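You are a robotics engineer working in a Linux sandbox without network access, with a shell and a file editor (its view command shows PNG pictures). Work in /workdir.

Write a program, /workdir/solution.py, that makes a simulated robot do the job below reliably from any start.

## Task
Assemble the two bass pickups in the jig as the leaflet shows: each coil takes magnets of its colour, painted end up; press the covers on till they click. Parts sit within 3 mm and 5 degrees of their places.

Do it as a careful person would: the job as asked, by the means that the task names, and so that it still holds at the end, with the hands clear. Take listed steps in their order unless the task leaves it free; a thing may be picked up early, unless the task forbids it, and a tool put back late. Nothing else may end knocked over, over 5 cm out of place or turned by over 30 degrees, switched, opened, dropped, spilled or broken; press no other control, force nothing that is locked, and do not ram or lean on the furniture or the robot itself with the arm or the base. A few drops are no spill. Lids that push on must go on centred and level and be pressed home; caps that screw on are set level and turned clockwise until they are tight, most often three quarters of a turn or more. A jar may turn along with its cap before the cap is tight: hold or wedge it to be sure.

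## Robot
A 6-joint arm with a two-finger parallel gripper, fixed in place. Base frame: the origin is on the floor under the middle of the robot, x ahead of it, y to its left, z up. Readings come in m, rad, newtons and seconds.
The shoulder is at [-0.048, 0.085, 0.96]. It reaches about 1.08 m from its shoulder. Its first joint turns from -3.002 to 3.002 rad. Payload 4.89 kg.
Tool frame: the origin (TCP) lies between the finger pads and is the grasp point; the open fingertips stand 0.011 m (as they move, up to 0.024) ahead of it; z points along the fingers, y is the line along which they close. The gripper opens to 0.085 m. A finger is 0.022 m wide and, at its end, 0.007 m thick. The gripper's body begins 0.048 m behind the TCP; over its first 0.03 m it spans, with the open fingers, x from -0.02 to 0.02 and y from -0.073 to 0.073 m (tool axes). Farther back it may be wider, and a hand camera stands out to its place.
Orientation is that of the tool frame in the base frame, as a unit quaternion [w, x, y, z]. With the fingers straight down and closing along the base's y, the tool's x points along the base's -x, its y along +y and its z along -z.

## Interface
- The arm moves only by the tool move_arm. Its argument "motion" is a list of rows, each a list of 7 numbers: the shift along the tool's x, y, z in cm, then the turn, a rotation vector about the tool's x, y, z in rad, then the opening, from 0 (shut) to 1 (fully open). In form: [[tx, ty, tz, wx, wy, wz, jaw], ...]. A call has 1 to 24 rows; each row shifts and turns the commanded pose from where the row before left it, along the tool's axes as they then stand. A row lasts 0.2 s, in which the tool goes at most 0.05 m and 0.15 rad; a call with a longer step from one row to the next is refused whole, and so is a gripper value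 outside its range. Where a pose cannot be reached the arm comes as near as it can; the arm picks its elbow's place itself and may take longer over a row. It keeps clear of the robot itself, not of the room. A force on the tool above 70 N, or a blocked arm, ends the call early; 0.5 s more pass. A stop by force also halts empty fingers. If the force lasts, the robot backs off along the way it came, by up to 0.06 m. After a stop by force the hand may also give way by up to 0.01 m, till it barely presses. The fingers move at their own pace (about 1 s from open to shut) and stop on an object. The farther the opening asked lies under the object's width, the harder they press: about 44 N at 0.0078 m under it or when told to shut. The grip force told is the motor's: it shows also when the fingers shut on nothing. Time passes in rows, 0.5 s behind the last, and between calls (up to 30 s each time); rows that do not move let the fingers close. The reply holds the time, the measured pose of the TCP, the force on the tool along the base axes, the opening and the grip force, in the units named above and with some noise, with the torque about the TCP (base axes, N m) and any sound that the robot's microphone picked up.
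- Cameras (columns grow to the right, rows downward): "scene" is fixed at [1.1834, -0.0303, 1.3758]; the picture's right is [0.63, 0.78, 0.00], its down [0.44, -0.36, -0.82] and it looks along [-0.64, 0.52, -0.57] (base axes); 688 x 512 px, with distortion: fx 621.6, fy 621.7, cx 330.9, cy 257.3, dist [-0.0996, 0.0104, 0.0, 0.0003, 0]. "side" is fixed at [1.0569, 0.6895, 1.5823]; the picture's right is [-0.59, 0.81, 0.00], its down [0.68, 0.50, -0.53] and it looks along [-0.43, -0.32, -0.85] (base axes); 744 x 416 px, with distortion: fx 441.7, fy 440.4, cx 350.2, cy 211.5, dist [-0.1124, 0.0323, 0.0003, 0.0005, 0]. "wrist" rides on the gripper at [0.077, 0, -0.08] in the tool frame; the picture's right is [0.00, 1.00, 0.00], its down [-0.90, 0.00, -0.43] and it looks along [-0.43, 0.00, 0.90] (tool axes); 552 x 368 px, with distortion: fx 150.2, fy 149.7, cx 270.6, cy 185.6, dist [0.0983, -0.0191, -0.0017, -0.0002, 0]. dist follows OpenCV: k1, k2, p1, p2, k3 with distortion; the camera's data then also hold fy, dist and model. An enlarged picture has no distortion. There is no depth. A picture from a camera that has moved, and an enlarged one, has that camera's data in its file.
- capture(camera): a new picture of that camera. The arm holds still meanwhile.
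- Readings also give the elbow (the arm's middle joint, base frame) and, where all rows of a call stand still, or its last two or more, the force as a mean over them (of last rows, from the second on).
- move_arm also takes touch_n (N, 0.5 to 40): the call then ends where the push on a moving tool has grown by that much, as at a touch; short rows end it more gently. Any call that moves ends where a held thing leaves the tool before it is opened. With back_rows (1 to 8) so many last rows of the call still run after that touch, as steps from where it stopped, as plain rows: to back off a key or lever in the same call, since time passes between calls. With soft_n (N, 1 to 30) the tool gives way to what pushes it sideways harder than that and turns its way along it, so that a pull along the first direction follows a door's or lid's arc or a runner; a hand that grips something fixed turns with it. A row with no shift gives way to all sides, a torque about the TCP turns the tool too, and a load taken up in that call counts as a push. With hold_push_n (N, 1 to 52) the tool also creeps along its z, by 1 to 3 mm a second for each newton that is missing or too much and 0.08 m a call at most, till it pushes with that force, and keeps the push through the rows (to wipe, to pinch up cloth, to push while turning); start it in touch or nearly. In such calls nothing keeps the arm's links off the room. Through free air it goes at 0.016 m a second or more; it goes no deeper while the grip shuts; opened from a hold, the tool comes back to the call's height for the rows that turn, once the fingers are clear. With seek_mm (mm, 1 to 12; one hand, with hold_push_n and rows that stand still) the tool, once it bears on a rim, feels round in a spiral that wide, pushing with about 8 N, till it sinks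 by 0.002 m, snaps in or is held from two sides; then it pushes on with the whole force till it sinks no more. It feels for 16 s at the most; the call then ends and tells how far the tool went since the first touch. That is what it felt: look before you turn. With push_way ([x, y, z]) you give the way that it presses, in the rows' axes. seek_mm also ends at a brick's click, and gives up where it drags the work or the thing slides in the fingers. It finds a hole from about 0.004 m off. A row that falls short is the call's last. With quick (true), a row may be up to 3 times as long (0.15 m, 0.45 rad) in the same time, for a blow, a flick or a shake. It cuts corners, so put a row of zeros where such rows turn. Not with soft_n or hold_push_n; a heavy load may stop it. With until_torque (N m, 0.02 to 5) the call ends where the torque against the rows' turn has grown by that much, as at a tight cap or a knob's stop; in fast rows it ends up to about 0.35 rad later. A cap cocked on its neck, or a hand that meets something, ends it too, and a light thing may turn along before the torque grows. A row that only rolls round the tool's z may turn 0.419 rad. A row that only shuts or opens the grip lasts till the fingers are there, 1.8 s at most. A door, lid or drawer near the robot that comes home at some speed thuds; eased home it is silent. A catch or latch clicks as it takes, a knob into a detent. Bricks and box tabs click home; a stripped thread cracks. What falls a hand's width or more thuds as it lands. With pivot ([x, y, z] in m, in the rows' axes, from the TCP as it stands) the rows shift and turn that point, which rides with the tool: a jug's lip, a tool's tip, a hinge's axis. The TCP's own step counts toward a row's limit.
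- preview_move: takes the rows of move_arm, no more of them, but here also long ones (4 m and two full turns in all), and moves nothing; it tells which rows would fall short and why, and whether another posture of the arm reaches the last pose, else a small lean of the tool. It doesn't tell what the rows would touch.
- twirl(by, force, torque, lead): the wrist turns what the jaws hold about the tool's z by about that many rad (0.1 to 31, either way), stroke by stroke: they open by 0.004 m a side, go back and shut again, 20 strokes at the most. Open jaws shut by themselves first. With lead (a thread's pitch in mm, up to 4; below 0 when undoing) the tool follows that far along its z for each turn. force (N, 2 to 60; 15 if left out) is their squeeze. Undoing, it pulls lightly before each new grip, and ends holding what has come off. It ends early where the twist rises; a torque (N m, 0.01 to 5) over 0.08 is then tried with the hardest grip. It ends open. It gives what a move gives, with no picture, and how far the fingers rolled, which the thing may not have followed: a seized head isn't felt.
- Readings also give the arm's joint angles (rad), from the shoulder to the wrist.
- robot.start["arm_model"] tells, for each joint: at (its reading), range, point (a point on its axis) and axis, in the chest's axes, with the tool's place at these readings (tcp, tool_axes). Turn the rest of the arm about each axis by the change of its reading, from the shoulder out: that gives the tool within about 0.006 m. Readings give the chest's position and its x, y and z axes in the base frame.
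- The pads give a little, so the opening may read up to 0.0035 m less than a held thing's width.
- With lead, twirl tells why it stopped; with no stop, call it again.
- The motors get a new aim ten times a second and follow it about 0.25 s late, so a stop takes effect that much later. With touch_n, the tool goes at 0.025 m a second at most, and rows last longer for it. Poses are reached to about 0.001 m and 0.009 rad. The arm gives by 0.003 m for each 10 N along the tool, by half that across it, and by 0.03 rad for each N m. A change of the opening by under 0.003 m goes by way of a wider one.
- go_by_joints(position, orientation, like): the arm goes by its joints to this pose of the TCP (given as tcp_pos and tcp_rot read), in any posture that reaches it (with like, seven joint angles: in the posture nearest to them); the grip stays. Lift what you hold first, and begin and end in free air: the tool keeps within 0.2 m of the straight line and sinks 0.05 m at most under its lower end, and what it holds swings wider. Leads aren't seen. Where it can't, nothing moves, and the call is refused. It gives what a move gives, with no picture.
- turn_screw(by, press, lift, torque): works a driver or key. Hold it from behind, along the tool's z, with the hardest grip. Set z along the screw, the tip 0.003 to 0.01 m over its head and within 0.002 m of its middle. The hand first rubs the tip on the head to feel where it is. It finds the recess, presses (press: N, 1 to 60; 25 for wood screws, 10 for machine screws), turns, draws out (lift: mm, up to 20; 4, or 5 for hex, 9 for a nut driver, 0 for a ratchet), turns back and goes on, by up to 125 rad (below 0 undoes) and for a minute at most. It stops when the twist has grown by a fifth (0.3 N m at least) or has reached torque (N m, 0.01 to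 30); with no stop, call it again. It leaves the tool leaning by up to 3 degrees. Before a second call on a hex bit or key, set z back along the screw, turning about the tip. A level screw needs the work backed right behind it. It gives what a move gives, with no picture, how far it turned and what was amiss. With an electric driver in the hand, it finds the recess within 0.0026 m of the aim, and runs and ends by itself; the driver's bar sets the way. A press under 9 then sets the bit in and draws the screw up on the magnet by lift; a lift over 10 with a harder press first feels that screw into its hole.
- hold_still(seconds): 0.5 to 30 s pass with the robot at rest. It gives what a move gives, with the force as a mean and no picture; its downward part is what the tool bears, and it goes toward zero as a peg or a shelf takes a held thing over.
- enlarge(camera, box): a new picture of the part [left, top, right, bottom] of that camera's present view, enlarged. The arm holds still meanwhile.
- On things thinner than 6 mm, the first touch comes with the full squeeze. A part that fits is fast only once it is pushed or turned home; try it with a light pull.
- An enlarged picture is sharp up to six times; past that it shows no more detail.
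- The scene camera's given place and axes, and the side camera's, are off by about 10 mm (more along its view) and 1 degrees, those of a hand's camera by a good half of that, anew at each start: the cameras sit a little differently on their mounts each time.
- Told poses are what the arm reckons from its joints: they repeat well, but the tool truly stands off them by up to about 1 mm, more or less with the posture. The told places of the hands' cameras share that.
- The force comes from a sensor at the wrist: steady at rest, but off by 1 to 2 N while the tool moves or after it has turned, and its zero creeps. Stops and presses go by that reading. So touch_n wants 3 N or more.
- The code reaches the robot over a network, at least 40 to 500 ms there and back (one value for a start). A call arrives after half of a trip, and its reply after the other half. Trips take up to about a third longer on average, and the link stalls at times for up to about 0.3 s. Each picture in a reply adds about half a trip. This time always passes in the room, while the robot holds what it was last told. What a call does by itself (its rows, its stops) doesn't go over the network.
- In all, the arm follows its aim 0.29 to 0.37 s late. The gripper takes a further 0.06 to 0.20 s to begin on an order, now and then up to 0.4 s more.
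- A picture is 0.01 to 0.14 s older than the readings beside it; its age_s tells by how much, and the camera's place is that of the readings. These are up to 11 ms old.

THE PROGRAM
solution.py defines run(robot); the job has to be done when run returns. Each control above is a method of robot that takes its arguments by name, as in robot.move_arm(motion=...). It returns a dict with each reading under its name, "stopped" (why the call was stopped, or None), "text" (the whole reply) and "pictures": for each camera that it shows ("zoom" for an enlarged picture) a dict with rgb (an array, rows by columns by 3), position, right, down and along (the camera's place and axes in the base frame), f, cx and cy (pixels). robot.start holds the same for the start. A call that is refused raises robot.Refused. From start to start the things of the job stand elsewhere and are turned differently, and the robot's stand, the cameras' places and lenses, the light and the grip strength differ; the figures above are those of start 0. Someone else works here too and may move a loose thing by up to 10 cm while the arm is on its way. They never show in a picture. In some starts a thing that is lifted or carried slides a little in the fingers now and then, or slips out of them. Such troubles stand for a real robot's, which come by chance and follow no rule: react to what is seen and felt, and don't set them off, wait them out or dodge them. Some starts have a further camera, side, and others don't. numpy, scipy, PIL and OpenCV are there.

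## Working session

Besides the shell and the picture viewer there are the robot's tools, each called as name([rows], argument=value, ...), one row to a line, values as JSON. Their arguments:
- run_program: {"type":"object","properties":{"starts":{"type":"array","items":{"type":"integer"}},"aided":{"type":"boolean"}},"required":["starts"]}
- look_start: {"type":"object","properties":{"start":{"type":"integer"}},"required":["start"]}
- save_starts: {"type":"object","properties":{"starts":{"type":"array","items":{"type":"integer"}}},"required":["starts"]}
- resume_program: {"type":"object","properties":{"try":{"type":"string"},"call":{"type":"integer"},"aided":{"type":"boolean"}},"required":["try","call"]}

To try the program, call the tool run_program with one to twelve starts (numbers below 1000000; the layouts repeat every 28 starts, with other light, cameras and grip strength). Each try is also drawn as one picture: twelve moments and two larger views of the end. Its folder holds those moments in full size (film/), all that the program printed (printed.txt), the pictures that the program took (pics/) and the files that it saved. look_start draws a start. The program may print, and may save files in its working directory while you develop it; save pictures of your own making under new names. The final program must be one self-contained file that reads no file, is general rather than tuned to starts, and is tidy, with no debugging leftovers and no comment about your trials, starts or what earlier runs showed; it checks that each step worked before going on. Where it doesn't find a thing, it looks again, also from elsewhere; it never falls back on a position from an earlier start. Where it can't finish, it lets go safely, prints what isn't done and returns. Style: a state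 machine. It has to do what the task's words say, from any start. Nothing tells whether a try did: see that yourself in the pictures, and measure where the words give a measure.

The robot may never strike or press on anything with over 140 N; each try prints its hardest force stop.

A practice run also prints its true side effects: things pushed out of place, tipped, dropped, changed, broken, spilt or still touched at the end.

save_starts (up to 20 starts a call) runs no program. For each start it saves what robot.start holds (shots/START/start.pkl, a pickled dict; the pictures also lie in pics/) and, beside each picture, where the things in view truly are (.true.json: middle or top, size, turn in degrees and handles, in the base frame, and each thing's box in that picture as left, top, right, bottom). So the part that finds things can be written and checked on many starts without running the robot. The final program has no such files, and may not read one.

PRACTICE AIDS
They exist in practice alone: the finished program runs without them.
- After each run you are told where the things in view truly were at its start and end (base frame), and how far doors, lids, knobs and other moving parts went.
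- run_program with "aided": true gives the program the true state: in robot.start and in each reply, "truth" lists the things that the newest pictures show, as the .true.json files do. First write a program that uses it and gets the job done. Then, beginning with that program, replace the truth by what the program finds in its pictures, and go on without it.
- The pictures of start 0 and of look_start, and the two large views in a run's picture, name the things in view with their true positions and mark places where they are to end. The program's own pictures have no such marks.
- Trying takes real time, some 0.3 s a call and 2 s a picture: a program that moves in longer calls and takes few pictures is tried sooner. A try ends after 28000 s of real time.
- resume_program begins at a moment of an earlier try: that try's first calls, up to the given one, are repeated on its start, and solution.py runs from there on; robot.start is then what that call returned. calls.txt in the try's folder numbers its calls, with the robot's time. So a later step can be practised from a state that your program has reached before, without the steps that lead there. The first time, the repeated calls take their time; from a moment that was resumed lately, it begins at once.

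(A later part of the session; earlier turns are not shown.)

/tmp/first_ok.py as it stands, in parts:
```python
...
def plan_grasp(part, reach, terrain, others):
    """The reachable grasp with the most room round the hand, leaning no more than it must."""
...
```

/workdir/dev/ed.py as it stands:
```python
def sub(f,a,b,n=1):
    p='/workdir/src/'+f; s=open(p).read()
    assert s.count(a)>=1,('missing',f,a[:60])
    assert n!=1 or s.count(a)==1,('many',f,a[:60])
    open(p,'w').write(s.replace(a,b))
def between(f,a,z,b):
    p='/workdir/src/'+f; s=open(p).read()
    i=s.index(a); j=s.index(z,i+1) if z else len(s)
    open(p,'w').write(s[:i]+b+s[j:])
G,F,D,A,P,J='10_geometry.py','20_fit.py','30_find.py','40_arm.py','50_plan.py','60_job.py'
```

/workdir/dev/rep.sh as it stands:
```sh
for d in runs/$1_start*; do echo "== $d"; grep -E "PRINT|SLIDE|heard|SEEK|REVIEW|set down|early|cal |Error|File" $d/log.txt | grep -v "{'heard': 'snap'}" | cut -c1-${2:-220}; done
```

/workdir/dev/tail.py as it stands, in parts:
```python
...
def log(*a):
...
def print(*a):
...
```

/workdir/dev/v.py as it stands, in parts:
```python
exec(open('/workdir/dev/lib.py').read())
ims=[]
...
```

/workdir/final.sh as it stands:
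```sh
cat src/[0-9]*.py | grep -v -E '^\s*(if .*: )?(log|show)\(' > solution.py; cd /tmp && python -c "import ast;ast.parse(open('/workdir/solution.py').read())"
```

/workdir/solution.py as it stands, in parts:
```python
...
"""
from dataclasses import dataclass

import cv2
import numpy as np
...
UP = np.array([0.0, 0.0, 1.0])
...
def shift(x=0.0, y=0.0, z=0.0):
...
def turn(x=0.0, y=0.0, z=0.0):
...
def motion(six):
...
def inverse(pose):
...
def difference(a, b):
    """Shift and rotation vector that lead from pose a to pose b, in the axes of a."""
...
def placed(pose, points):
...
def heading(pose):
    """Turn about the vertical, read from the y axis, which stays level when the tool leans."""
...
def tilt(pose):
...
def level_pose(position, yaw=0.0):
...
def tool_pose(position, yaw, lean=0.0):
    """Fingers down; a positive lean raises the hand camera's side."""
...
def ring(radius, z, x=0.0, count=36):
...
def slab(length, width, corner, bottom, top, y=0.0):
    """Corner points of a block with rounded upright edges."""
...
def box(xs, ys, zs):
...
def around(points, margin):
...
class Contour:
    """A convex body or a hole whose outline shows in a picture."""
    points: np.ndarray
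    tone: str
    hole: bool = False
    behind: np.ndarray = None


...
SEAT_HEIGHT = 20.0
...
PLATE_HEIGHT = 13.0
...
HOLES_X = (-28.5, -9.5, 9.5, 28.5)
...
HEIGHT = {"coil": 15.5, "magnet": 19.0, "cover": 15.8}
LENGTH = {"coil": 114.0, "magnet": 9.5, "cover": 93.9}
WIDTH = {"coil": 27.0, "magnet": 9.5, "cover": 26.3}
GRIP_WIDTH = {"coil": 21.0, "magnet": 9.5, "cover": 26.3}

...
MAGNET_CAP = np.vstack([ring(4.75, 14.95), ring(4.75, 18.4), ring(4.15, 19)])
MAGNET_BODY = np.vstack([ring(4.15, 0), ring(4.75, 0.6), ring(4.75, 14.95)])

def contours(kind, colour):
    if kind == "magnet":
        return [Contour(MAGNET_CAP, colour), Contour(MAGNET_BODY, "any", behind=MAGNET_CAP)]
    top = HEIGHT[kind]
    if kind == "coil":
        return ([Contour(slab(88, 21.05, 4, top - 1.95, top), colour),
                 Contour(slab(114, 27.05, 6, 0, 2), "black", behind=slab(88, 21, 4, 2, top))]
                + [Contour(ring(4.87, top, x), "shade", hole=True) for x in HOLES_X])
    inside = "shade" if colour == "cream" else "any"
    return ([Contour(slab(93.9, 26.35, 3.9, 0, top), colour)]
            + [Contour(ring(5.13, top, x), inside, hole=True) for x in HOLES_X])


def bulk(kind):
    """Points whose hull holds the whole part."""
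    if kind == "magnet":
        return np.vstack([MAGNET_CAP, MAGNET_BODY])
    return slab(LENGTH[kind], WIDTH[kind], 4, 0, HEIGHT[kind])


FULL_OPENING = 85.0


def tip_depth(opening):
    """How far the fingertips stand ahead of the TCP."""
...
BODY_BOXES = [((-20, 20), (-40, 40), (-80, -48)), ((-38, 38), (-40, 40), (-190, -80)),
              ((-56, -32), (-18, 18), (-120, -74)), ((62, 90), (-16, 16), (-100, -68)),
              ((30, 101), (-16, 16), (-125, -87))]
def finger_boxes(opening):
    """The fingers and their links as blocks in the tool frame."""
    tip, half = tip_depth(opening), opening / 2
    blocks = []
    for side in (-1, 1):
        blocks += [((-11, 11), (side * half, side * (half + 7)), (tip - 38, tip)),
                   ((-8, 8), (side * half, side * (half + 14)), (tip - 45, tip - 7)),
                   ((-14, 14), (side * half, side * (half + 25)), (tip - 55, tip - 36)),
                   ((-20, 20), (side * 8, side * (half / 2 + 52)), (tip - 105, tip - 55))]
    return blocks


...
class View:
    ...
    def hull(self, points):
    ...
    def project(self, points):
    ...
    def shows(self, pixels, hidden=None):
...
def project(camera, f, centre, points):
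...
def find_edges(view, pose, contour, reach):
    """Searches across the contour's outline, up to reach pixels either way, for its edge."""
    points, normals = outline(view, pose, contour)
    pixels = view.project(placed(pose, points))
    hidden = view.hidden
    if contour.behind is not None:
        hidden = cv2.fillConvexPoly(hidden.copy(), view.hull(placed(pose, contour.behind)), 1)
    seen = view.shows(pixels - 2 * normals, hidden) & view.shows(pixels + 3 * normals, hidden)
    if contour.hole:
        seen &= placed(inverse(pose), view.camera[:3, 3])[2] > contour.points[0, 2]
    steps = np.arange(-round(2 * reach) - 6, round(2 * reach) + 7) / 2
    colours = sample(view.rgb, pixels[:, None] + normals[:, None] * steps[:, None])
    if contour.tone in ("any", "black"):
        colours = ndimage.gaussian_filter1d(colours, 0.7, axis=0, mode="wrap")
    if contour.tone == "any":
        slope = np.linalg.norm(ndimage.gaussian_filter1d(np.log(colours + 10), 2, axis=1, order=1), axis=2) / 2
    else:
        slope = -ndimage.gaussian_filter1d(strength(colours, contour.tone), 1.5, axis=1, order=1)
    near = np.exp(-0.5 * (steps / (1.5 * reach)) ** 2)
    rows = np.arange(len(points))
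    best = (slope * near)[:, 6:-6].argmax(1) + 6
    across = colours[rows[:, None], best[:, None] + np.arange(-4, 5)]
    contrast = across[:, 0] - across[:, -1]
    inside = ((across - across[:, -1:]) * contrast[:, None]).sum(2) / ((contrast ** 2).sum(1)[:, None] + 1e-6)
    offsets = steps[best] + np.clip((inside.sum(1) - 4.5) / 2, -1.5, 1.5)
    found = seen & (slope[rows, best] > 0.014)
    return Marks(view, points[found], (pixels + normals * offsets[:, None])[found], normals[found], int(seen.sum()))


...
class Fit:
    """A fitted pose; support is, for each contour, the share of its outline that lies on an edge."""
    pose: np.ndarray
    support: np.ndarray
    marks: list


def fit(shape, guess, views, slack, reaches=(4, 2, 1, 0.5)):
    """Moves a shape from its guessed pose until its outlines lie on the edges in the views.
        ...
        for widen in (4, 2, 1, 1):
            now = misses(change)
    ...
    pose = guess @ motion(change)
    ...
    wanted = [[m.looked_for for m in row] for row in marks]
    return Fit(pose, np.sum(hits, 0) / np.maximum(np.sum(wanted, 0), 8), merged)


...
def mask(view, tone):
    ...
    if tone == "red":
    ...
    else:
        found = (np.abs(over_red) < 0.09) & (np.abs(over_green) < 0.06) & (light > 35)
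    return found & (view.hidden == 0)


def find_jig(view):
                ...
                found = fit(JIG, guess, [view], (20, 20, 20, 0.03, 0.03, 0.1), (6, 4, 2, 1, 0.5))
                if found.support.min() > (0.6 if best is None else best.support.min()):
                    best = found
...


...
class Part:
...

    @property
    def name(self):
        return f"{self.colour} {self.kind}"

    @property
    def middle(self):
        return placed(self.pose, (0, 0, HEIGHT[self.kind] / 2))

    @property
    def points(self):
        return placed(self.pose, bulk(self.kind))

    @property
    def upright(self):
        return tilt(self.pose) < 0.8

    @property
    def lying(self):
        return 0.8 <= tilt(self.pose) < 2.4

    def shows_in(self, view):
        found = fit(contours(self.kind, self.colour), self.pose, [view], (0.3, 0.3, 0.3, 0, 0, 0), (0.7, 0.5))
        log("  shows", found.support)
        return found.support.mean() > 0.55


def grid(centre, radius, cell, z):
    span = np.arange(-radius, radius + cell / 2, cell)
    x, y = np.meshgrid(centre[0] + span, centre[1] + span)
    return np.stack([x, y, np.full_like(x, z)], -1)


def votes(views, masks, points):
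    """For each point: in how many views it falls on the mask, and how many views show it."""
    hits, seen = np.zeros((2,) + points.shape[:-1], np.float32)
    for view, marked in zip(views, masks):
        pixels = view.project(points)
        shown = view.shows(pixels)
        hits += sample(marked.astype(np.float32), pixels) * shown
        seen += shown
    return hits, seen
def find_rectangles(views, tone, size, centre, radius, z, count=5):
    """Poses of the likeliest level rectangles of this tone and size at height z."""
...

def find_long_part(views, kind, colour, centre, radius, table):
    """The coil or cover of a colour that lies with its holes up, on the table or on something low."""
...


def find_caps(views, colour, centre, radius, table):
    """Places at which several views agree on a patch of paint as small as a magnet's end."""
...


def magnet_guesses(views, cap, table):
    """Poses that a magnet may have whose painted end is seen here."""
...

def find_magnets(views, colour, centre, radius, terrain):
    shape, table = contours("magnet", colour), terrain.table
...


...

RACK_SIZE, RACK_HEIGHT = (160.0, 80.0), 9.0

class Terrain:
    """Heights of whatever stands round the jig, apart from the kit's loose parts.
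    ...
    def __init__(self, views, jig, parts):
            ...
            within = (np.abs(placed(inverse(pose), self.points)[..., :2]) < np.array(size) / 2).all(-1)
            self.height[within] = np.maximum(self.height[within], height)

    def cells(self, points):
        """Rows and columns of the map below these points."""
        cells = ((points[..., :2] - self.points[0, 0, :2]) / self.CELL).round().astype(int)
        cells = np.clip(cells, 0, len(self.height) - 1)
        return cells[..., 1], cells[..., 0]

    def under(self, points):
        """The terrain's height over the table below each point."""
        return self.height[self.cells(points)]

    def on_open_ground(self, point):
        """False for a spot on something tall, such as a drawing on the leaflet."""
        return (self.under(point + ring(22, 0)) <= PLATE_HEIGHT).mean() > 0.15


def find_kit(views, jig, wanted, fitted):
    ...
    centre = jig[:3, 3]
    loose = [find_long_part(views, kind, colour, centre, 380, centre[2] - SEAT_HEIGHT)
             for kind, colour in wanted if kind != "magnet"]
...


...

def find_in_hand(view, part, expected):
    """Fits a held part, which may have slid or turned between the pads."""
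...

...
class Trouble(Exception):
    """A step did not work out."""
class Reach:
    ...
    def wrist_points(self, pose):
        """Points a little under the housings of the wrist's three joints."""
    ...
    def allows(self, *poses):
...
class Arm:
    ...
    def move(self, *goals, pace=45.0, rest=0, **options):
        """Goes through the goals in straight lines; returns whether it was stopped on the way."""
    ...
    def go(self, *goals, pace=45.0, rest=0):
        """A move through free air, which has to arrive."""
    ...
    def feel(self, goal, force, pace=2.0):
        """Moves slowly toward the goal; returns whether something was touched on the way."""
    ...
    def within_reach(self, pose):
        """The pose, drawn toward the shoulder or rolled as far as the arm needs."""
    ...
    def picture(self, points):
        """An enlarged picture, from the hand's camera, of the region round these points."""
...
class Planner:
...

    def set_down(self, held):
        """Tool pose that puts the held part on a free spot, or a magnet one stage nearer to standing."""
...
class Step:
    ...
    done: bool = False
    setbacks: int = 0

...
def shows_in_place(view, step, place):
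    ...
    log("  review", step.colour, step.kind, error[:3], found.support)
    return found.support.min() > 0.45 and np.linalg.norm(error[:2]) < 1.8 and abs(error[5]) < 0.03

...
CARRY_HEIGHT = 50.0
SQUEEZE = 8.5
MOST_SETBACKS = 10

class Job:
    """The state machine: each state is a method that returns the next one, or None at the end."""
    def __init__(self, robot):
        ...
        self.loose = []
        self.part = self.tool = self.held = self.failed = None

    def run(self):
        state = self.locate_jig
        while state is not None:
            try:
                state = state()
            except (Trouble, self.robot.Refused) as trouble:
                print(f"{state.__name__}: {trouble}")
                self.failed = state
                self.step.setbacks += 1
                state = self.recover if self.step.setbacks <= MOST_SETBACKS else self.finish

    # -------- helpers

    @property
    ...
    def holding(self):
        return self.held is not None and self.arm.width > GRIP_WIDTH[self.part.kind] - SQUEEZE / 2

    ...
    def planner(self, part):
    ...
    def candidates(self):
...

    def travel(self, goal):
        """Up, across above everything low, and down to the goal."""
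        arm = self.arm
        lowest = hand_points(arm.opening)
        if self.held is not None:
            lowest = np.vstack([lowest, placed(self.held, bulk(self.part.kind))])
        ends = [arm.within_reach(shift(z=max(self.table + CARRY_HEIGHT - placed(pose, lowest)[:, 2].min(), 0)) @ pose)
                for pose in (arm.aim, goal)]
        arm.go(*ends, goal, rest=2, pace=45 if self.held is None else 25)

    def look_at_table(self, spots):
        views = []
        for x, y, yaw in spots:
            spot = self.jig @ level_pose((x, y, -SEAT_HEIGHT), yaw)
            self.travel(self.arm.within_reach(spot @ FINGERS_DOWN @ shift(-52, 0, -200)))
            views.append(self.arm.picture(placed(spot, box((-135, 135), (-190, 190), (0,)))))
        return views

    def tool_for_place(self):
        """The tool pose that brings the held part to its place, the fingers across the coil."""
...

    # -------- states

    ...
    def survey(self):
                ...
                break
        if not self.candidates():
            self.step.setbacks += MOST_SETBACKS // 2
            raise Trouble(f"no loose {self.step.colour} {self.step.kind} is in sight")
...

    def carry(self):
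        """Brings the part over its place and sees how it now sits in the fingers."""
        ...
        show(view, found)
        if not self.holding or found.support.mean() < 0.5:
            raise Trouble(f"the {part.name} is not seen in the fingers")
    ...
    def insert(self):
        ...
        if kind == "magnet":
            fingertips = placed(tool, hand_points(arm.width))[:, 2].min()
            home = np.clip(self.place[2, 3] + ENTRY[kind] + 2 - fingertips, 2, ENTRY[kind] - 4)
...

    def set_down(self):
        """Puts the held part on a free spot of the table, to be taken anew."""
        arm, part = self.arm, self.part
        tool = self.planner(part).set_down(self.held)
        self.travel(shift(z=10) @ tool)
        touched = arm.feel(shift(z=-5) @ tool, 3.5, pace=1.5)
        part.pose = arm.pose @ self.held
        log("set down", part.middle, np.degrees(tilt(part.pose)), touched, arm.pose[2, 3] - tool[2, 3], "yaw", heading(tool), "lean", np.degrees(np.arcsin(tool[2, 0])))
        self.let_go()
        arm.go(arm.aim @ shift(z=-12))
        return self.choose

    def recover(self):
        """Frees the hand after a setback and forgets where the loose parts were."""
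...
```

```bash
cd /workdir && sh final.sh && cp solution.py dev/good_015.py && cp -r src dev/src_015 && cat > src/50_plan.py <<'E'
# ---------------------------------------------------------------- planning grasps

HOVER = 36.0
LEANS = np.radians(np.arange(-36, 41, 4))


@dataclass
class Grip:
    """A way to hold a part. Its poses are counted from the level spot on which the part rests.

    Put down again, the part is let go at a slant, if any, and comes to rest in the pose after.
    """
    cost: float
    tool: np.ndarray
    width: float
    rest: np.ndarray
    after: np.ndarray
    slant: np.ndarray = None
    from_ground: bool = False

    @property
    def held(self):
        return inverse(self.tool) @ self.rest

    @property
    def only_shifts(self):
        return self.after is self.rest and tilt(self.rest) > 1


@dataclass
class Grasp:
    """A grip as it is to be taken on a certain part."""
    cost: float
    tool: np.ndarray
    opening: float
    grip: Grip

    def over(self, height):
        """The tool raised so that the fingers stay in their planes."""
        way = UP - self.tool[2, 1] * self.tool[:3, 1]
        return shift(*(height * way / way[2])) @ self.tool


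def hinged(edge, rotation):
    return shift(*edge) @ rotation @ inverse(shift(*edge))


def fingers_at(point, yaw, lean, offset=0.0):
    """Tool pose with the fingertips' middle so far, along the tool's x, from a point."""
    return tool_pose(point, yaw, lean) @ shift(x=offset, z=-tip_depth(20))


def corners_at(point, yaw, lean):
    """Tool pose with the fingertips' lower corners at a point."""
    return fingers_at(point, yaw, lean, np.copysign(FINGER_WIDTH / 2, lean))


def steep_tools(height, alongs=(0,)):
    """Cost and pose of the tool as it reaches down to a height, leaning or not."""
    return [(100 * abs(lean) + abs(along),
             fingers_at((along, 0, height + 2 * abs(lean)), yaw, lean, np.clip(12 * lean, -4, 4)))
            for lean in LEANS for along in alongs for yaw in (0, np.pi)]


def magnet_grips(attitude):
    upright, lying, inverted = (rest_pose("magnet", name) for name in ATTITUDES)
    width, length = WIDTH["magnet"], HEIGHT["magnet"]
    if attitude == "upright":
        return [Grip(cost, tool, width, upright, upright) for cost, tool in steep_tools(10.5)]
    if attitude == "inverted":
        topple = hinged((length / 2, 0, 0), turn(y=0.8))
        return [Grip(cost, tool, width, inverted, lying, topple) for cost, tool in steep_tools(12)]
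    # Leaning over the painted end lets a quarter turn stand it up; the other grips take it where there is room to.
    tools = [(0, corners_at((FINGER_WIDTH * np.cos(lean) - 7, 0, 0.7), yaw, lean), width, upright)
             for yaw, lean in ((0, 0.92), (np.pi, -0.66))]
    for lean in np.r_[LEANS, -1e-3]:
        for yaw in (0, np.pi):
            for cost, way, span, past in ((0, yaw, width, 7), (10, yaw + np.pi / 2, length, 3)):
                tool = turn(z=way) @ corners_at((np.copysign(past, lean), 0, 0.7), 0, lean)
                tools.append((cost + 100 * abs(lean), tool, span, lying))
    return [Grip(cost, tool, span, lying, after, from_ground=True) for cost, tool, span, after in tools]


def long_grips(kind, attitude):
    upright, lying, inverted = (rest_pose(kind, name) for name in ATTITUDES)
    alongs = range(-30, 31, 10)
    if attitude == "upright":
        return [Grip(cost, tool, TOP_WIDTH[kind], upright, upright) for cost, tool in steep_tools(5, alongs)]
    if attitude == "lying":
        sideways = hinged((0, -WIDTH[kind] / 2, 0), turn(x=0.66))
        return [Grip(cost, tool, HEIGHT[kind], lying, upright, sideways) for cost, tool in steep_tools(16, alongs)]
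    end_over_end = hinged((-LENGTH[kind] / 2, 0, 0), turn(y=-1.1))
    by_its_end = fingers_at((20 - LENGTH[kind] / 2, 0, 11), np.pi, 0.92)
    return ([Grip(0, by_its_end, WIDTH[kind], inverted, upright, end_over_end)]
            + [Grip(cost, tool, WIDTH[kind], inverted, inverted) for cost, tool in steep_tools(5, alongs)])


@lru_cache(None)
def grips(kind, attitude):
    return magnet_grips(attitude) if kind == "magnet" else long_grips(kind, attitude)


@lru_cache(None)
def hand_points(opening):
    """Points spread over the gripper and its camera, most densely at the fingertips."""
    points = []
    for block in finger_boxes(opening) + BODY_BOXES:
        spacing = (4, 4, 9) if max(block[2]) > 0 else (16, 16, 16)
        spans = [np.linspace(a, b, int(abs(b - a) / step) + 2) for (a, b), step in zip(block, spacing)]
        points += [box(*spans[:k], block[k], *spans[k + 1:]) for k in range(3)]
    return np.unique(np.vstack(points), axis=0)


def cheapest(options, further_cost):
    """Total cost and choice of the best among (cost, choice); further costs are added only where it matters."""
    least, best = np.inf, None
    for cost, choice in sorted(options, key=lambda option: option[0]):
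        if cost >= least:
            break
        cost += further_cost(choice)
        if cost < least:
            least, best = cost, choice
    return least, best


class Planner:
    """Chooses tool poses that the arm reaches and that leave the most room round the hand."""

    def __init__(self, arm, terrain, part, others):
        self.reach, self.terrain, self.part, self.others = arm.reach, terrain, part, others
        self.start = arm.aim

    def crowding(self, tool, opening):
        """A cost for how near the hand and wrist come to other parts and to the terrain."""
        if not self.reach.allows(tool, shift(z=HOVER + 10) @ tool):
            return np.inf
        points = np.vstack([placed(tool, hand_points(round(opening))), self.reach.wrist_points(tool)])
        ground, height = self.terrain.under(points), points[:, 2] - self.terrain.table
        if height.min() < -3:
            return np.inf
        sunk = np.clip(ground - height + 2, 0, 10) * (ground > 0)
        low = points[height < 55]
        near = [part for part in self.others if len(low) and np.linalg.norm(low[::9] - part.middle, axis=1).min() < 80]
        return (5 * sunk[height < 25].max(initial=0) + 2 * sunk.max() + 60 * sunk.mean()
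                + sum(max(9 - part.gaps(low).min(), 0) ** 3 / 5 for part in near))

    def turning(self, tool):
        return abs(self.reach.yaw(tool) - self.reach.yaw(self.start))

    def grasp(self, blocked, detour, steadiness=1.0):
        """The best grasp, shunning those that were blocked; detour is the cost of first shifting the part."""
        part = self.part
        spot = part.pose @ inverse(rest_pose(part.kind, part.attitude))
        round_part = part.kind == "magnet" and part.attitude != "lying"
        spots = [spot @ turn(z=yaw) for yaw in (np.arange(18) * np.pi / 18 if round_part else (0,))]
        options = [(grip.cost + cost + detour * grip.only_shifts, (spot @ grip.tool, grip.width + spare, grip))
                   for grip in grips(part.kind, part.attitude) for spot in spots for cost, spare in ((0, 11), (20, 6))]

        def further_cost(choice):
            tool, opening, _ = choice
            alike = [other for other in blocked if np.linalg.norm(other[:3, 3] - tool[:3, 3]) < 12
                     and abs(other[:3, 1] @ tool[:3, 1]) > 0.9]
            return self.crowding(tool, opening) + steadiness * self.turning(tool) + 60 * len(alike)

        cost, choice = cheapest(options, further_cost)
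        return None if choice is None else Grasp(cost, *choice)

    def side_view(self, grasp):
        """A pose near the one over a grasp, from which the camera sees the part another way."""
        over = grasp.over(HOVER + 10)
        _, roll = cheapest([(10 / abs(roll), roll) for roll in (-1.5, -0.8, 0.8, 1.5)],
                           lambda roll: sum(self.crowding(over @ turn(z=z), grasp.opening) for z in (roll, roll / 2)))
        return shift(z=60) @ over @ shift(y=40) if roll is None else over @ turn(z=roll)

    def fitting(self, place, held, opening):
        """The tool pose that brings a held part to its place, the fingers across the coil."""
        _, tool = cheapest([(0, place @ turn(z=yaw) @ inverse(held)) for yaw in (0, np.pi)],
                           lambda tool: self.crowding(tool, opening) + 5 * self.turning(tool))
        if tool is None:
            raise Trouble(f"the {self.part.name} can't be fitted as it is held")
        return tool

    def free_spots(self):
        """Cost and pose of the empty places on the table that are long enough for the part."""
        terrain, kind = self.terrain, self.part.kind
        room = (ndimage.distance_transform_edt(terrain.bare) - 0.5) * terrain.CELL
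        for other in self.others:
            room = np.minimum(room, other.gaps(terrain.points.reshape(-1, 3)).reshape(room.shape))
        points = terrain.points[::3, ::3].reshape(-1, 3)
        spine = box(np.linspace(-0.5, 0.5, 7) * (LENGTH[kind] - WIDTH[kind]), (0,), (0,))
        for yaw in np.arange(24) * np.pi / 12:
            spare = room[terrain.cells(points[:, None] + placed(turn(z=yaw), spine))].min(1) - WIDTH[kind] / 2
            costs = np.maximum(40 - spare, 0) + np.linalg.norm(points - self.part.middle, axis=1) / 30
            for k in [k for k in np.argsort(costs)[:60] if spare[k] > 6]:
                yield costs[k], level_pose(points[k], yaw)

    def set_down(self, grip, held):
        """A free spot for the held part, with room for the next grip too, and the tool pose that puts it there."""
        tool = (grip.after if grip.slant is None else grip.slant @ grip.after) @ inverse(held)
        later = [g for g in grips(self.part.kind, self.part.attitude) if grip.only_shifts and not g.only_shifts]
        _, spot = cheapest(self.free_spots(), lambda spot: self.crowding(spot @ tool, grip.width + 6) + min(
            (self.crowding(spot @ g.tool, g.width + 11) for g in later), default=0))
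        if spot is None:
            raise Trouble(f"there is no room to put the {self.part.name} down")
        return spot, spot @ tool


E
python - <<'E'
exec(open('/workdir/dev/ed.py').read())
# geometry
sub(G,'from dataclasses import dataclass\n','from dataclasses import dataclass\nfrom functools import lru_cache\n')
sub(G,'GRIP_WIDTH = {"coil": 21.0, "magnet": 9.5, "cover": 26.3}','TOP_WIDTH = {"coil": 21.0, "cover": 26.3}\nATTITUDES = ("upright", "lying", "inverted")')
sub(G,'''    """A convex body or a hole whose outline shows in a picture."""''','''    """A convex body or a hole whose outline shows in a picture; behind is a body that may hide it."""''')
between(G,'def contours','def bulk','''@lru_cache(None)
def contours(kind, colour):
    if kind == "magnet":
        return [Contour(MAGNET_CAP, colour, behind=MAGNET_BODY), Contour(MAGNET_BODY, "any", behind=MAGNET_CAP)]
    top = HEIGHT[kind]
    if kind == "coil":
        base, winding = slab(114, 27.05, 6, 0, 2), slab(90, 19, 8, 2, top - 2)
        flange = slab(88, 21.05, 4, top - 1.95, top)
        return ([Contour(flange, colour, behind=np.vstack([base, winding])),
                 Contour(base, "black", behind=np.vstack([flange, winding]))]
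                + [Contour(ring(4.87, top, x), "shade", hole=True) for x in HOLES_X])
    inside = "shade" if colour == "cream" else "any"
    return ([Contour(slab(93.9, 26.35, 3.9, 0, top), colour), Contour(slab(90, 22.4, 2, 0, 0), inside, hole=True)]
            + [Contour(ring(5.13, top, x), inside, hole=True) for x in HOLES_X])


''')
sub(G,'''FULL_OPENING = 85.0
''','''def resting(kind, rotation):
    """The pose of a part, turned like this, that rests on the origin."""
    middle = placed(rotation, (0, 0, HEIGHT[kind] / 2))
    return shift(-middle[0], -middle[1], -placed(rotation, bulk(kind))[:, 2].min()) @ rotation


def rest_pose(kind, attitude):
    angle = ATTITUDES.index(attitude) * np.pi / 2
    return resting(kind, turn(x=angle) if attitude == "lying" and kind != "magnet" else turn(y=angle))


FULL_OPENING = 85.0
FINGER_WIDTH = 22.0
''')
sub(G,'''((-14, 14), (side * half, side * (half + 25)), (tip - 55, tip - 36)),
                   ((-20, 20), (side * 8, side * (half / 2 + 52)), (tip - 105, tip - 55))]''','''((-14, 14), (side * half, side * (half + 29)), (tip - 58, tip - 38)),
                   ((-20, 20), (side * 8, side * (half / 2 + 46)), (tip - 80, tip - 56)),
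                   ((-20, 20), (side * 8, side * (half / 2 + 58)), (tip - 105, tip - 76))]''')
# fit
between(F,'    hidden = view.hidden\n    if contour.behind','    steps = np.arange(-round','''    hidden = view.hidden
    level = contour.points[:, 2].mean()
    eye = placed(inverse(pose), view.camera[:3, 3])[2]
    if contour.behind is not None and (eye > level) == (contour.behind[:, 2].mean() > level):
        hidden = cv2.fillConvexPoly(hidden.copy(), view.hull(placed(pose, contour.behind)), 1)
    seen = view.shows(pixels - 2 * normals, hidden) & view.shows(pixels + 3 * normals, hidden)
    if contour.hole:
        seen &= (eye - level) * (1 if level > 0 else -1) > 0.4 * np.linalg.norm(view.camera[:3, 3] - pose[:3, 3])
''')
sub(F,'''    """A fitted pose; support is, for each contour, the share of its outline that lies on an edge."""
    pose: np.ndarray
    support: np.ndarray
    marks: list
''','''    """A fitted pose; shares tells how much of each visible body's outline, and of the holes', lies on an edge."""
    pose: np.ndarray
    shares: np.ndarray
    marks: list

    @property
    def support(self):
        return (self.shares.mean() + self.shares.min()) / 2 if len(self.shares) else 0.0
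''')
sub(F,'''    return Fit(pose, np.sum(hits, 0) / np.maximum(np.sum(wanted, 0), 8), merged)''','''    groups = [0 if contour.hole else k + 1 for k, contour in enumerate(shape)]
    hits, wanted = np.bincount(groups, np.sum(hits, 0)), np.bincount(groups, np.sum(wanted, 0))
    return Fit(pose, hits[wanted > 7] / wanted[wanted > 7], merged)''')
sub(F,'found.support.min() > (0.6 if best is None else best.support.min())','found.support > (0.62 if best is None else best.support)')
sub(F,'''    else:
        found = (np.abs(over_red)''','''    elif tone == "dark":
        found = (light < 100) & (over_red < -0.1)
    else:
        found = (np.abs(over_red)''')
# find
between(D,'    @property\n    def upright','def grid','''    @property
    def attitude(self):
        return ATTITUDES[round(tilt(self.pose) / (np.pi / 2))]

    def gaps(self, points):
        """Distance from each of the points to the part."""
        local = placed(inverse(self.pose), np.atleast_2d(points)) - (0, 0, HEIGHT[self.kind] / 2)
        if self.kind == "magnet":
            local = np.c_[np.hypot(local[:, 0], local[:, 1]), np.zeros(len(local)), local[:, 2]]
        beyond = np.abs(local) - np.array([LENGTH[self.kind], WIDTH[self.kind], HEIGHT[self.kind]]) / 2
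        return np.linalg.norm(np.maximum(beyond, 0), axis=1) + np.minimum(beyond.max(1), 0)

    def shows_in(self, view):
        found = fit(contours(self.kind, self.colour), self.pose, [view], (0.3, 0.3, 0.3, 0, 0, 0), (0.7, 0.5))
        log("  shows", found.support)
        return found.support > 0.45


def best_part(views, kind, colour, guesses, table, others):
    """The best fit of a part from guessed poses, over the table and not within another part."""
    shape, best = contours(kind, colour), None
    for guess in guesses:
        showing = [view for view in views if view.shows(view.project(guess[:3, 3]))]
        showing = sorted(showing, key=lambda view: np.linalg.norm(view.camera[:3, 3] - guess[:3, 3]))[:5]
        if not showing:
            continue
        if kind != "magnet":
            slack, outer = (5, 5, 5, 0.15, 0.1, 0.1), [contour for contour in shape if not contour.hole]
        elif abs(guess[2, 2]) > 0.5:
            slack, outer = (3, 3, 3, 0, 0, 0), shape[:1]
        else:
            slack, outer = (2, 3, 3, 0.2, 0.05, 0), shape
        rough = fit(outer, guess, showing, slack, (3, 1.5) if kind == "magnet" else (6, 4, 2))
        found = fit(shape, rough.pose, showing, slack, (1, 0.5) if kind == "magnet" else (2, 1, 0.5))
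        on_other_side = kind != "magnet" and found.pose[2, 1] < -0.5
        part = Part(kind, colour, found.pose @ turn(z=np.pi * on_other_side), found.support)
        if part.points[:, 2].min() < table - 4 or any(other.gaps(part.middle)[0] < -1 for other in others):
            continue
        if part.support > (0.55 if best is None else best.support):
            best = part
        if part.support > 0.85:
            break
    return best


''')
between(D,'def find_long_part','def find_caps','''def upright_guesses(views, kind, colour, centre, radius, table):
    """Poses that a coil or cover may have which lies flat on the table, its holes up."""
    size = (88 if kind == "coil" else LENGTH[kind], TOP_WIDTH[kind])
    for top in find_rectangles(views, colour, size, centre, radius, table + HEIGHT[kind]):
        yield top @ shift(z=-HEIGHT[kind])


def tumbled_guesses(views, kind, colour, centre, radius, table, others):
    """Poses that a coil or cover may have after a fall: turned over, or lying on something."""
    for height in (HEIGHT[kind], 24, 34, 44):
        for tone in (colour, "dark") if kind == "coil" else (colour,):
            for top in find_rectangles(views, tone, (96, 22), centre, radius, table + height):
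                if all(np.linalg.norm(other.middle[:2] - top[:2, 3]) > 12 or other.middle[2] < top[2, 3] - 15
                       for other in others):
                    for eighths in (0, 4, 2, -2, 1, -1, 3, -3):
                        pose = resting(kind, turn(x=eighths * np.pi / 4))
                        yield top @ shift(z=-min(placed(pose, bulk(kind))[:, 2].max(), height)) @ pose


''')
between(D,'def find_magnets','RACK_SIZE, RACK','''def find_magnets(views, colour, centre, radius, terrain, others):
    magnets = []
    for cap in filter(terrain.on_open_ground, find_caps(views, colour, centre, radius, terrain.table)):
        guesses = magnet_guesses([view for view in views if view.shows(view.project(cap))], cap, terrain.table)
        rivals = [other for other in others + magnets if other.kind == "magnet"]
        magnet = best_part(views, "magnet", colour, guesses, terrain.table, rivals)
        if magnet is not None:
            magnets.append(magnet)
    return magnets


def find_again(views, part, terrain):
    """The part as all these views show it near its last known pose, or None."""
    if part.kind == "magnet":
        found = find_magnets(views, part.colour, part.middle, 22, terrain, [])
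        found.append(best_part(views, part.kind, part.colour, [part.pose], terrain.table, []))
    else:
        turned_over = part.pose @ shift(z=HEIGHT[part.kind]) @ turn(y=np.pi)
        guesses = [part.pose, turned_over, *upright_guesses(views, part.kind, part.colour, part.middle, 14, terrain.table)]
        found = [best_part(views, part.kind, part.colour, guesses, terrain.table, [])]
    found = [seen for seen in found if seen is not None and np.linalg.norm(seen.middle - part.middle) < 14]
    return next((seen for seen in sorted(found, key=lambda seen: -seen.support)
                 if all(seen.shows_in(view) for view in views)), None)


''')
between(D,'    loose = [find_long_part','def find_in_hand','''    table, loose = centre[2] - SEAT_HEIGHT, []
    long_parts = [(kind, colour) for kind, colour in wanted if kind != "magnet"]
    flat = [best_part(views, *sort, upright_guesses(views, *sort, centre, 380, table), table, fitted)
            for sort in long_parts]
    loose += [part for part in flat if part is not None and part.support > 0.8]
    for sort, part in zip(long_parts, flat):
        if part not in loose:
            guesses = tumbled_guesses(views, *sort, centre, 380, table, loose + fitted)
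            found = [p for p in (part, best_part(views, *sort, guesses, table, loose + fitted)) if p is not None]
            loose += sorted(found, key=lambda p: p.support)[-1:]
    terrain = Terrain(views, jig, loose + fitted)
    for colour in [colour for kind, colour in wanted if kind == "magnet"]:
        loose += find_magnets(views, colour, centre, 420, terrain, loose + fitted)
    return loose, Terrain(views, jig, loose + fitted)


''')
sub(D,'''            self.height[within] = np.maximum(self.height[within], height)
''','''            self.height[within] = np.maximum(self.height[within], height)
        self.bare = ndimage.binary_opening(self.height == 0, iterations=2)
        self.extend_past_table()

    def extend_past_table(self):
        """Beyond the table's edge, takes things to be as high as just within it."""
        if self.bare.any():
            corners = cv2.convexHull(cv2.findNonZero(self.bare.astype(np.uint8)))
            top = cv2.fillConvexPoly(np.zeros(self.bare.shape, np.uint8), corners, 1)
            beyond = ~ndimage.binary_erosion(top, iterations=5)
            nearest = ndimage.distance_transform_edt(beyond, return_distances=False, return_indices=True)
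            self.seen_height, self.height = self.height, np.minimum(self.height, self.height[tuple(nearest)])
''')
sub(D,'''        self.extend_past_table()
''','''        self.low = self.height <= PLATE_HEIGHT
        self.extend_past_table()
''')
sub(D,'self.seen_height, self.height = self.height, np.minimum','self.height = np.minimum')
sub(D,'(self.under(point + ring(22, 0)) <= PLATE_HEIGHT).mean() > 0.15','self.low[self.cells(point + ring(22, 0))].mean() > 0.15')
# job
sub(J,'found.support.min() > 0.45','found.support > 0.5')
sub(J,"self.part = self.tool = self.held = self.failed = None","self.blocked = []\n        self.part = self.plan = self.held = self.failed = None")
sub(J,'GRIP_WIDTH[self.part.kind] - SQUEEZE / 2','self.plan.grip.width - SQUEEZE / 2')
sub(J,'MOST_SETBACKS = 10','MOST_TRIES = 30'); sub(J,'MOST_SETBACKS // 2','MOST_TRIES // 3')
between(J,'    def travel','    def look_at_table','''    def travel(self, goal):
        """Up, across above everything low, and down to the goal; a leaning hand is raised upright on the way."""
        arm = self.arm
        load = hand_points(round(arm.opening))
        if self.held is not None:
            load = np.vstack([load, placed(self.held, bulk(self.part.kind))])

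        def too_low(pose):
            wrist = arm.reach.wrist_points(pose)[:, 2].min()
            return max(self.table + CARRY_HEIGHT - min(placed(pose, load)[:, 2].min(), wrist + 20), 0)

        stations = [arm.aim] + [tool_pose(pose[:3, 3], heading(pose)) for pose in (arm.aim, goal)
                                if tilt(pose) < np.pi - 0.3 and np.linalg.norm(difference(arm.aim, goal)[3:]) > 0.3]
        stations = [arm.within_reach(shift(z=too_low(pose)) @ pose) for pose in stations + [goal]]
        rise = max(too_low(pose) for start, end in zip(stations, stations[1:]) for pose in arm.way(start, end, 45))
        arm.go(*(arm.within_reach(shift(z=rise) @ pose) for pose in stations), goal,
               rest=2, pace=45 if self.held is None else 25)

''')
between(J,'    def tool_for_place','    # -------- states','''    def plan_grasp(self, part, steadiness=1.0):
        return self.planner(part).grasp(self.blocked, 20 + 3 * self.step.tries, steadiness)

    def tool_for_place(self):
        return Planner(self.arm, self.terrain, self.part, []).fitting(self.place, self.held, self.arm.width)

    def let_go(self):
        self.arm.grip(self.plan.grip.width + 6)
        self.held = None

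''')
between(J,'        if not self.candidates():\n            return self.survey','    def carry','''        self.step.tries += 1
        if not self.candidates():
            return self.survey
        options = [(self.plan_grasp(part), part) for part in self.candidates()]
        options = [(plan, part) for plan, part in options if plan is not None]
        if not options:
            raise Trouble(f"no {self.step.colour} {self.step.kind} is within reach")
        self.plan, self.part = min(options, key=lambda pair: pair[0].cost + 100 * (pair[1].attitude != "upright"))
        log("choose", self.part.name, self.part.middle, "cost", self.plan.cost, "yaw", heading(self.plan.tool), "lean", np.degrees(np.arcsin(self.plan.tool[2, :2])), self.part.attitude, self.plan.grip.only_shifts, self.plan.opening)
        return self.examine

    def examine(self):
        """Measures the part from close by and from two sides, the last time right over the grasp."""
        arm, part = self.arm, self.part
        arm.opening = self.plan.opening
        views = []
        for pose in (self.planner(part).side_view(self.plan), self.plan.over(HOVER)):
            self.travel(arm.within_reach(pose))
            views.append(arm.picture(around(part.points, 14)))
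        seen = find_again(views, part, self.terrain)
        if seen is None:
            raise Trouble(f"the {part.name} is not where it was")
        log("examine", seen.middle - part.middle, "foot", seen.points[:, 2].min() - self.table, "tilt", tilt(seen.pose), seen.support)
        part.pose = level_pose(seen.pose[:3, 3], heading(seen.pose)) if tilt(seen.pose) < 0.04 else seen.pose
        self.plan = self.plan_grasp(part, steadiness=20)
        if self.plan is None:
            raise Trouble(f"the {part.name} is out of reach")
        return self.grasp

    def grasp(self):
        """Lowers the fingers round the part, feeling for anything in their way, and shuts them."""
        arm, part, plan = self.arm, self.part, self.plan
        arm.opening = plan.opening
        if np.linalg.norm(difference(arm.aim, plan.tool)[3:]) > 0.3:
            self.travel(plan.over(HOVER))
        arm.go(plan.over(HOVER), plan.over(20))
        self.blocked.append(plan.tool)
        if arm.feel(plan.over(-3 * plan.grip.from_ground), 5, pace=4):
            short = arm.pose[2, 3] - plan.tool[2, 3]
            log(" touched early", short)
            if short > (3 if plan.grip.from_ground else 5.5):
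                raise Trouble("the fingers met something on their way down")
            arm.move(shift(z=0.9) @ arm.aim)
        arm.grip(plan.grip.width - SQUEEZE)
        if abs(arm.width - plan.grip.width) > 3:
            raise Trouble(f"the fingers did not close on the {part.name}")
        self.blocked.clear()
        # The pads centre the part and turn it square to them; other misses stay.
        self.held = motion(difference(arm.pose, plan.tool) * (1, 0, 1, 0, 1, 0)) @ plan.grip.held
        log("grasp", arm.width, arm.reading["grip_force"], arm.force, "held", self.held[:3, 3])
        return self.carry if part.attitude == "upright" else self.set_down

''')
sub(J,'found.support.mean() < 0.5','found.support < 0.5')
sub(J,'hand_points(arm.width)','hand_points(round(arm.width))')
between(J,'    def set_down','    def recover','''    def set_down(self):
        """Puts the held part on a free spot of the table, if possible nearer to upright, to be taken anew."""
        arm, part, grip = self.arm, self.part, self.plan.grip
        spot, tool = self.planner(part).set_down(grip, self.held)
        self.travel(shift(z=12) @ tool)
        touched = arm.feel(shift(z=-4) @ tool, 3.5, pace=1.5)
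        part.pose = spot @ grip.after
        log("set down", part.middle, part.attitude, touched, arm.pose[2, 3] - tool[2, 3], "yaw", heading(tool), "lean", np.degrees(np.arcsin(tool[2, :2])))
        self.let_go()
        arm.go(arm.aim @ shift(z=-16), pace=4)
        return self.choose

''')
sub(J,'setbacks','tries',2)
between(J,'        state = self.locate_jig\n','    # -------- helpers','''        state = self.locate_jig
        while state is not None:
            if self.step.tries > MOST_TRIES and state in (self.choose, self.recover):
                state = self.finish
            try:
                state = state()
            except (Trouble, self.robot.Refused) as trouble:
                print(f"{state.__name__}: {trouble}")
                self.step.tries += 1
                self.failed, state = state, self.recover

''')
E
cat >> dev/tail.py <<'E'
E
cat > dev/flip.py <<'E'

# dev: the robot first tumbles parts on purpose, then the job has to right them
_todo = [("coil","blue","inverted"),("coil","red","lying"),("cover","cream","inverted"),("cover","black","inverted")]
_choose = Job.choose
def _tumble(self):
    if _todo and _calls[0] < 60 and int(self.jig[0,3]//50) % 2: _todo[:] = [("coil","red","inverted"),("coil","blue","lying"),("cover","cream","lying"),("cover","black","lying")]
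    while _todo:
        kind, colour, how = _todo[0]
        self.part = next(p for p in self.loose if (p.kind, p.colour) == (kind, colour)) if self.loose else None
        if self.part is None: return self.survey
        up = rest_pose(kind, "upright"); real = globals()['grips']
        if how == "inverted":
            g = [Grip(0, fingers_at((20 - LENGTH[kind] / 2 + 10 * (kind == "coil"), 0, 12), np.pi, .92), TOP_WIDTH[kind], up, rest_pose(kind, how), hinged((-LENGTH[kind] / 2, 0, 0), turn(y=-1.1)))]
            g.append(Grip(0, turn(z=np.pi) @ g[0].tool, g[0].width, turn(z=np.pi) @ up, g[0].after, g[0].slant))
        else:
            g = [Grip(c, t, TOP_WIDTH[kind], up, rest_pose(kind, how), shift(z=42) @ hinged((0, 0, 0), turn(x=-0.02))) for c, t in steep_tools(9)]
        globals()['grips'] = lambda *a: g
        try:
            self.plan = self.plan_grasp(self.part)
            if self.plan is None: _todo.pop(0); continue
            self.examine(); _todo.pop(0); self.grasp(); self.set_down()
        finally: globals()['grips'] = real
        if not _todo: log("PRINT tumbled"); self.loose = []; return self.survey
    return _choose(self)
Job.choose = _tumble
E
python - <<'E'
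p='/workdir/dev/stats.py'; s=open(p).read()
s=s.replace("n[6:-1]","n[6:7]")
open(p,'w').write(s)
p='/workdir/dev/lib.py'; s=open(p).read()
open(p,'w').write(s+"def log(*a): pass\n")
E
grep -n "GRIP_WIDTH\|self.tool\b" src/[356]*; cat src/[0-9]*.py dev/tail.py dev/flip.py > solution.py; python -m pyflakes solution.py 2>&1 | head
```

```text
src/50_plan.py:23:        return inverse(self.tool) @ self.rest
src/50_plan.py:40:        way = UP - self.tool[2, 1] * self.tool[:3, 1]
src/50_plan.py:41:        return shift(*(height * way / way[2])) @ self.tool
python3.13: No module named pyflakes
```

run_program(starts=[5,7], aided=true)

```text
start 5: the program ran to its end; ended at 39 s after 26 calls; force stops 0; side effects: none; picture: runs/016_start5/film.png
truly, at the start (base frame, m): red pickup coil middle [0.485, 0.424, 0.748], turned 98.0 degrees; red pole magnet middle [0.655, 0.196, 0.75], turned -117.0 degrees; red pole magnet middle [0.782, 0.284, 0.75], turned 178.0 degrees; red pole magnet middle [0.553, 0.221, 0.75], turned -117.0 degrees; red pole magnet middle [0.638, 0.25, 0.75], turned 59.0 degrees; blue pickup coil middle [0.414, 0.482, 0.748], turned 91.0 degrees; blue pole magnet middle [0.73, 0.554, 0.75], turned 118.0 degrees; blue pole magnet middle [0.684, 0.501, 0.75], turned 92.0 degrees; blue pole magnet middle [0.827, 0.342, 0.75], turned 152.0 degrees; blue pole magnet middle [0.587, 0.289, 0.75], turned -164.0 degrees; black pickup cover middle [0.448, 0.281, 0.748], turned 1.0 degrees; cream pickup cover middle [0.717, 0.261, 0.748], turned 50.0 degrees; spare gear wheel middle [0.805, 0.235, 0.744], turned 180.0 degrees
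truly, at the end (base frame, m): red pickup coil middle [0.485, 0.424, 0.748], turned 98.0 degrees; red pole magnet middle [0.655, 0.196, 0.75], turned -117.0 degrees; red pole magnet middle [0.782, 0.284, 0.75], turned 178.0 degrees; red pole magnet middle [0.553, 0.221, 0.75], turned -117.0 degrees; red pole magnet middle [0.638, 0.25, 0.75], turned 59.0 degrees; blue pickup coil middle [0.414, 0.482, 0.748], turned 91.0 degrees; blue pole magnet middle [0.73, 0.554, 0.75], turned 118.0 degrees; blue pole magnet middle [0.684, 0.501, 0.75], turned 92.0 degrees; blue pole magnet middle [0.827, 0.342, 0.75], turned 152.0 degrees; blue pole magnet middle [0.587, 0.289, 0.75], turned -164.0 degrees; black pickup cover middle [0.448, 0.281, 0.748], turned 1.0 degrees; cream pickup cover middle [0.717, 0.261, 0.748], turned 50.0 degrees; leaflet middle [0.664, 0.675, 0.873], turned -1.0 degrees; magnet rack middle [0.76, 0.405, 0.744], turned 0.0 degrees; spare gear wheel middle [0.805, 0.235, 0.744], turned 180.0 degrees; scrap tray middle [0.91, 0.435, 0.754], turned 0.0 degrees

start 7: the program ran to its end; ended at 41 s after 26 calls; force stops 0; side effects: none; picture: runs/016_start7/film.png
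truly, at the start (base frame, m): red pickup coil middle [0.292, 0.464, 0.748], turned 122.0 degrees; red pole magnet middle [0.608, 0.26, 0.75], turned 121.0 degrees; red pole magnet middle [0.434, 0.544, 0.75], turned 138.0 degrees; red pole magnet middle [0.674, 0.383, 0.75], turned 132.0 degrees; red pole magnet middle [0.531, 0.361, 0.75], turned 173.0 degrees; blue pickup coil middle [0.374, 0.312, 0.748], turned 16.0 degrees; blue pole magnet middle [0.536, 0.559, 0.75], turned 55.0 degrees; blue pole magnet middle [0.652, 0.574, 0.75], turned 77.0 degrees; blue pole magnet middle [0.736, 0.588, 0.75], turned 91.0 degrees; blue pole magnet middle [0.617, 0.311, 0.75], turned -13.0 degrees; black pickup cover middle [0.266, 0.312, 0.748], turned -73.0 degrees; cream pickup cover middle [0.519, 0.27, 0.748], turned -51.0 degrees; leaflet middle [0.469, 0.712, 0.873], turned -1.0 degrees
truly, at the end (base frame, m): red pickup coil middle [0.292, 0.464, 0.748], turned 122.0 degrees; red pole magnet middle [0.608, 0.26, 0.75], turned 121.0 degrees; red pole magnet middle [0.434, 0.544, 0.75], turned 138.0 degrees; red pole magnet middle [0.674, 0.383, 0.75], turned 132.0 degrees; red pole magnet middle [0.531, 0.361, 0.75], turned 173.0 degrees; blue pickup coil middle [0.374, 0.312, 0.748], turned 16.0 degrees; blue pole magnet middle [0.536, 0.559, 0.75], turned 55.0 degrees; blue pole magnet middle [0.652, 0.574, 0.75], turned 77.0 degrees; blue pole magnet middle [0.736, 0.588, 0.75], turned 91.0 degrees; blue pole magnet middle [0.617, 0.311, 0.75], turned -13.0 degrees; black pickup cover middle [0.266, 0.312, 0.748], turned -73.0 degrees; cream pickup cover middle [0.519, 0.27, 0.748], turned -51.0 degrees; leaflet middle [0.469, 0.712, 0.873], turned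 -1.0 degrees; magnet rack middle [0.61, 0.455, 0.744], turned 0.0 degrees; spare gear wheel middle [0.655, 0.285, 0.744], turned 180.0 degrees; scrap tray middle [0.76, 0.485, 0.754], turned 0.0 degrees
```

```bash
cd /workdir; sh dev/rep.sh 016 150
```

```text
== runs/016_start5
[26] cal 12 [614.65 404.77 760.44] -1.76 0.24 [ 80.92   7.34 -81.73]
[26] PRINT Traceback (most recent call last):
  File "solution.py", line 1563, in run
  File "solution.py", line 1212, in run
  File "solution.py", line 1317, in survey
NameError: name 'APPROACH_OPENING' is not defined
== runs/016_start7
[26] cal 12 [464.99 455.03 759.66] 0.73 0.25 [ 79.12   2.26 -80.95]
[26] PRINT Traceback (most recent call last):
  File "solution.py", line 1563, in run
  File "solution.py", line 1212, in run
  File "solution.py", line 1317, in survey
NameError: name 'APPROACH_OPENING' is not defined
```

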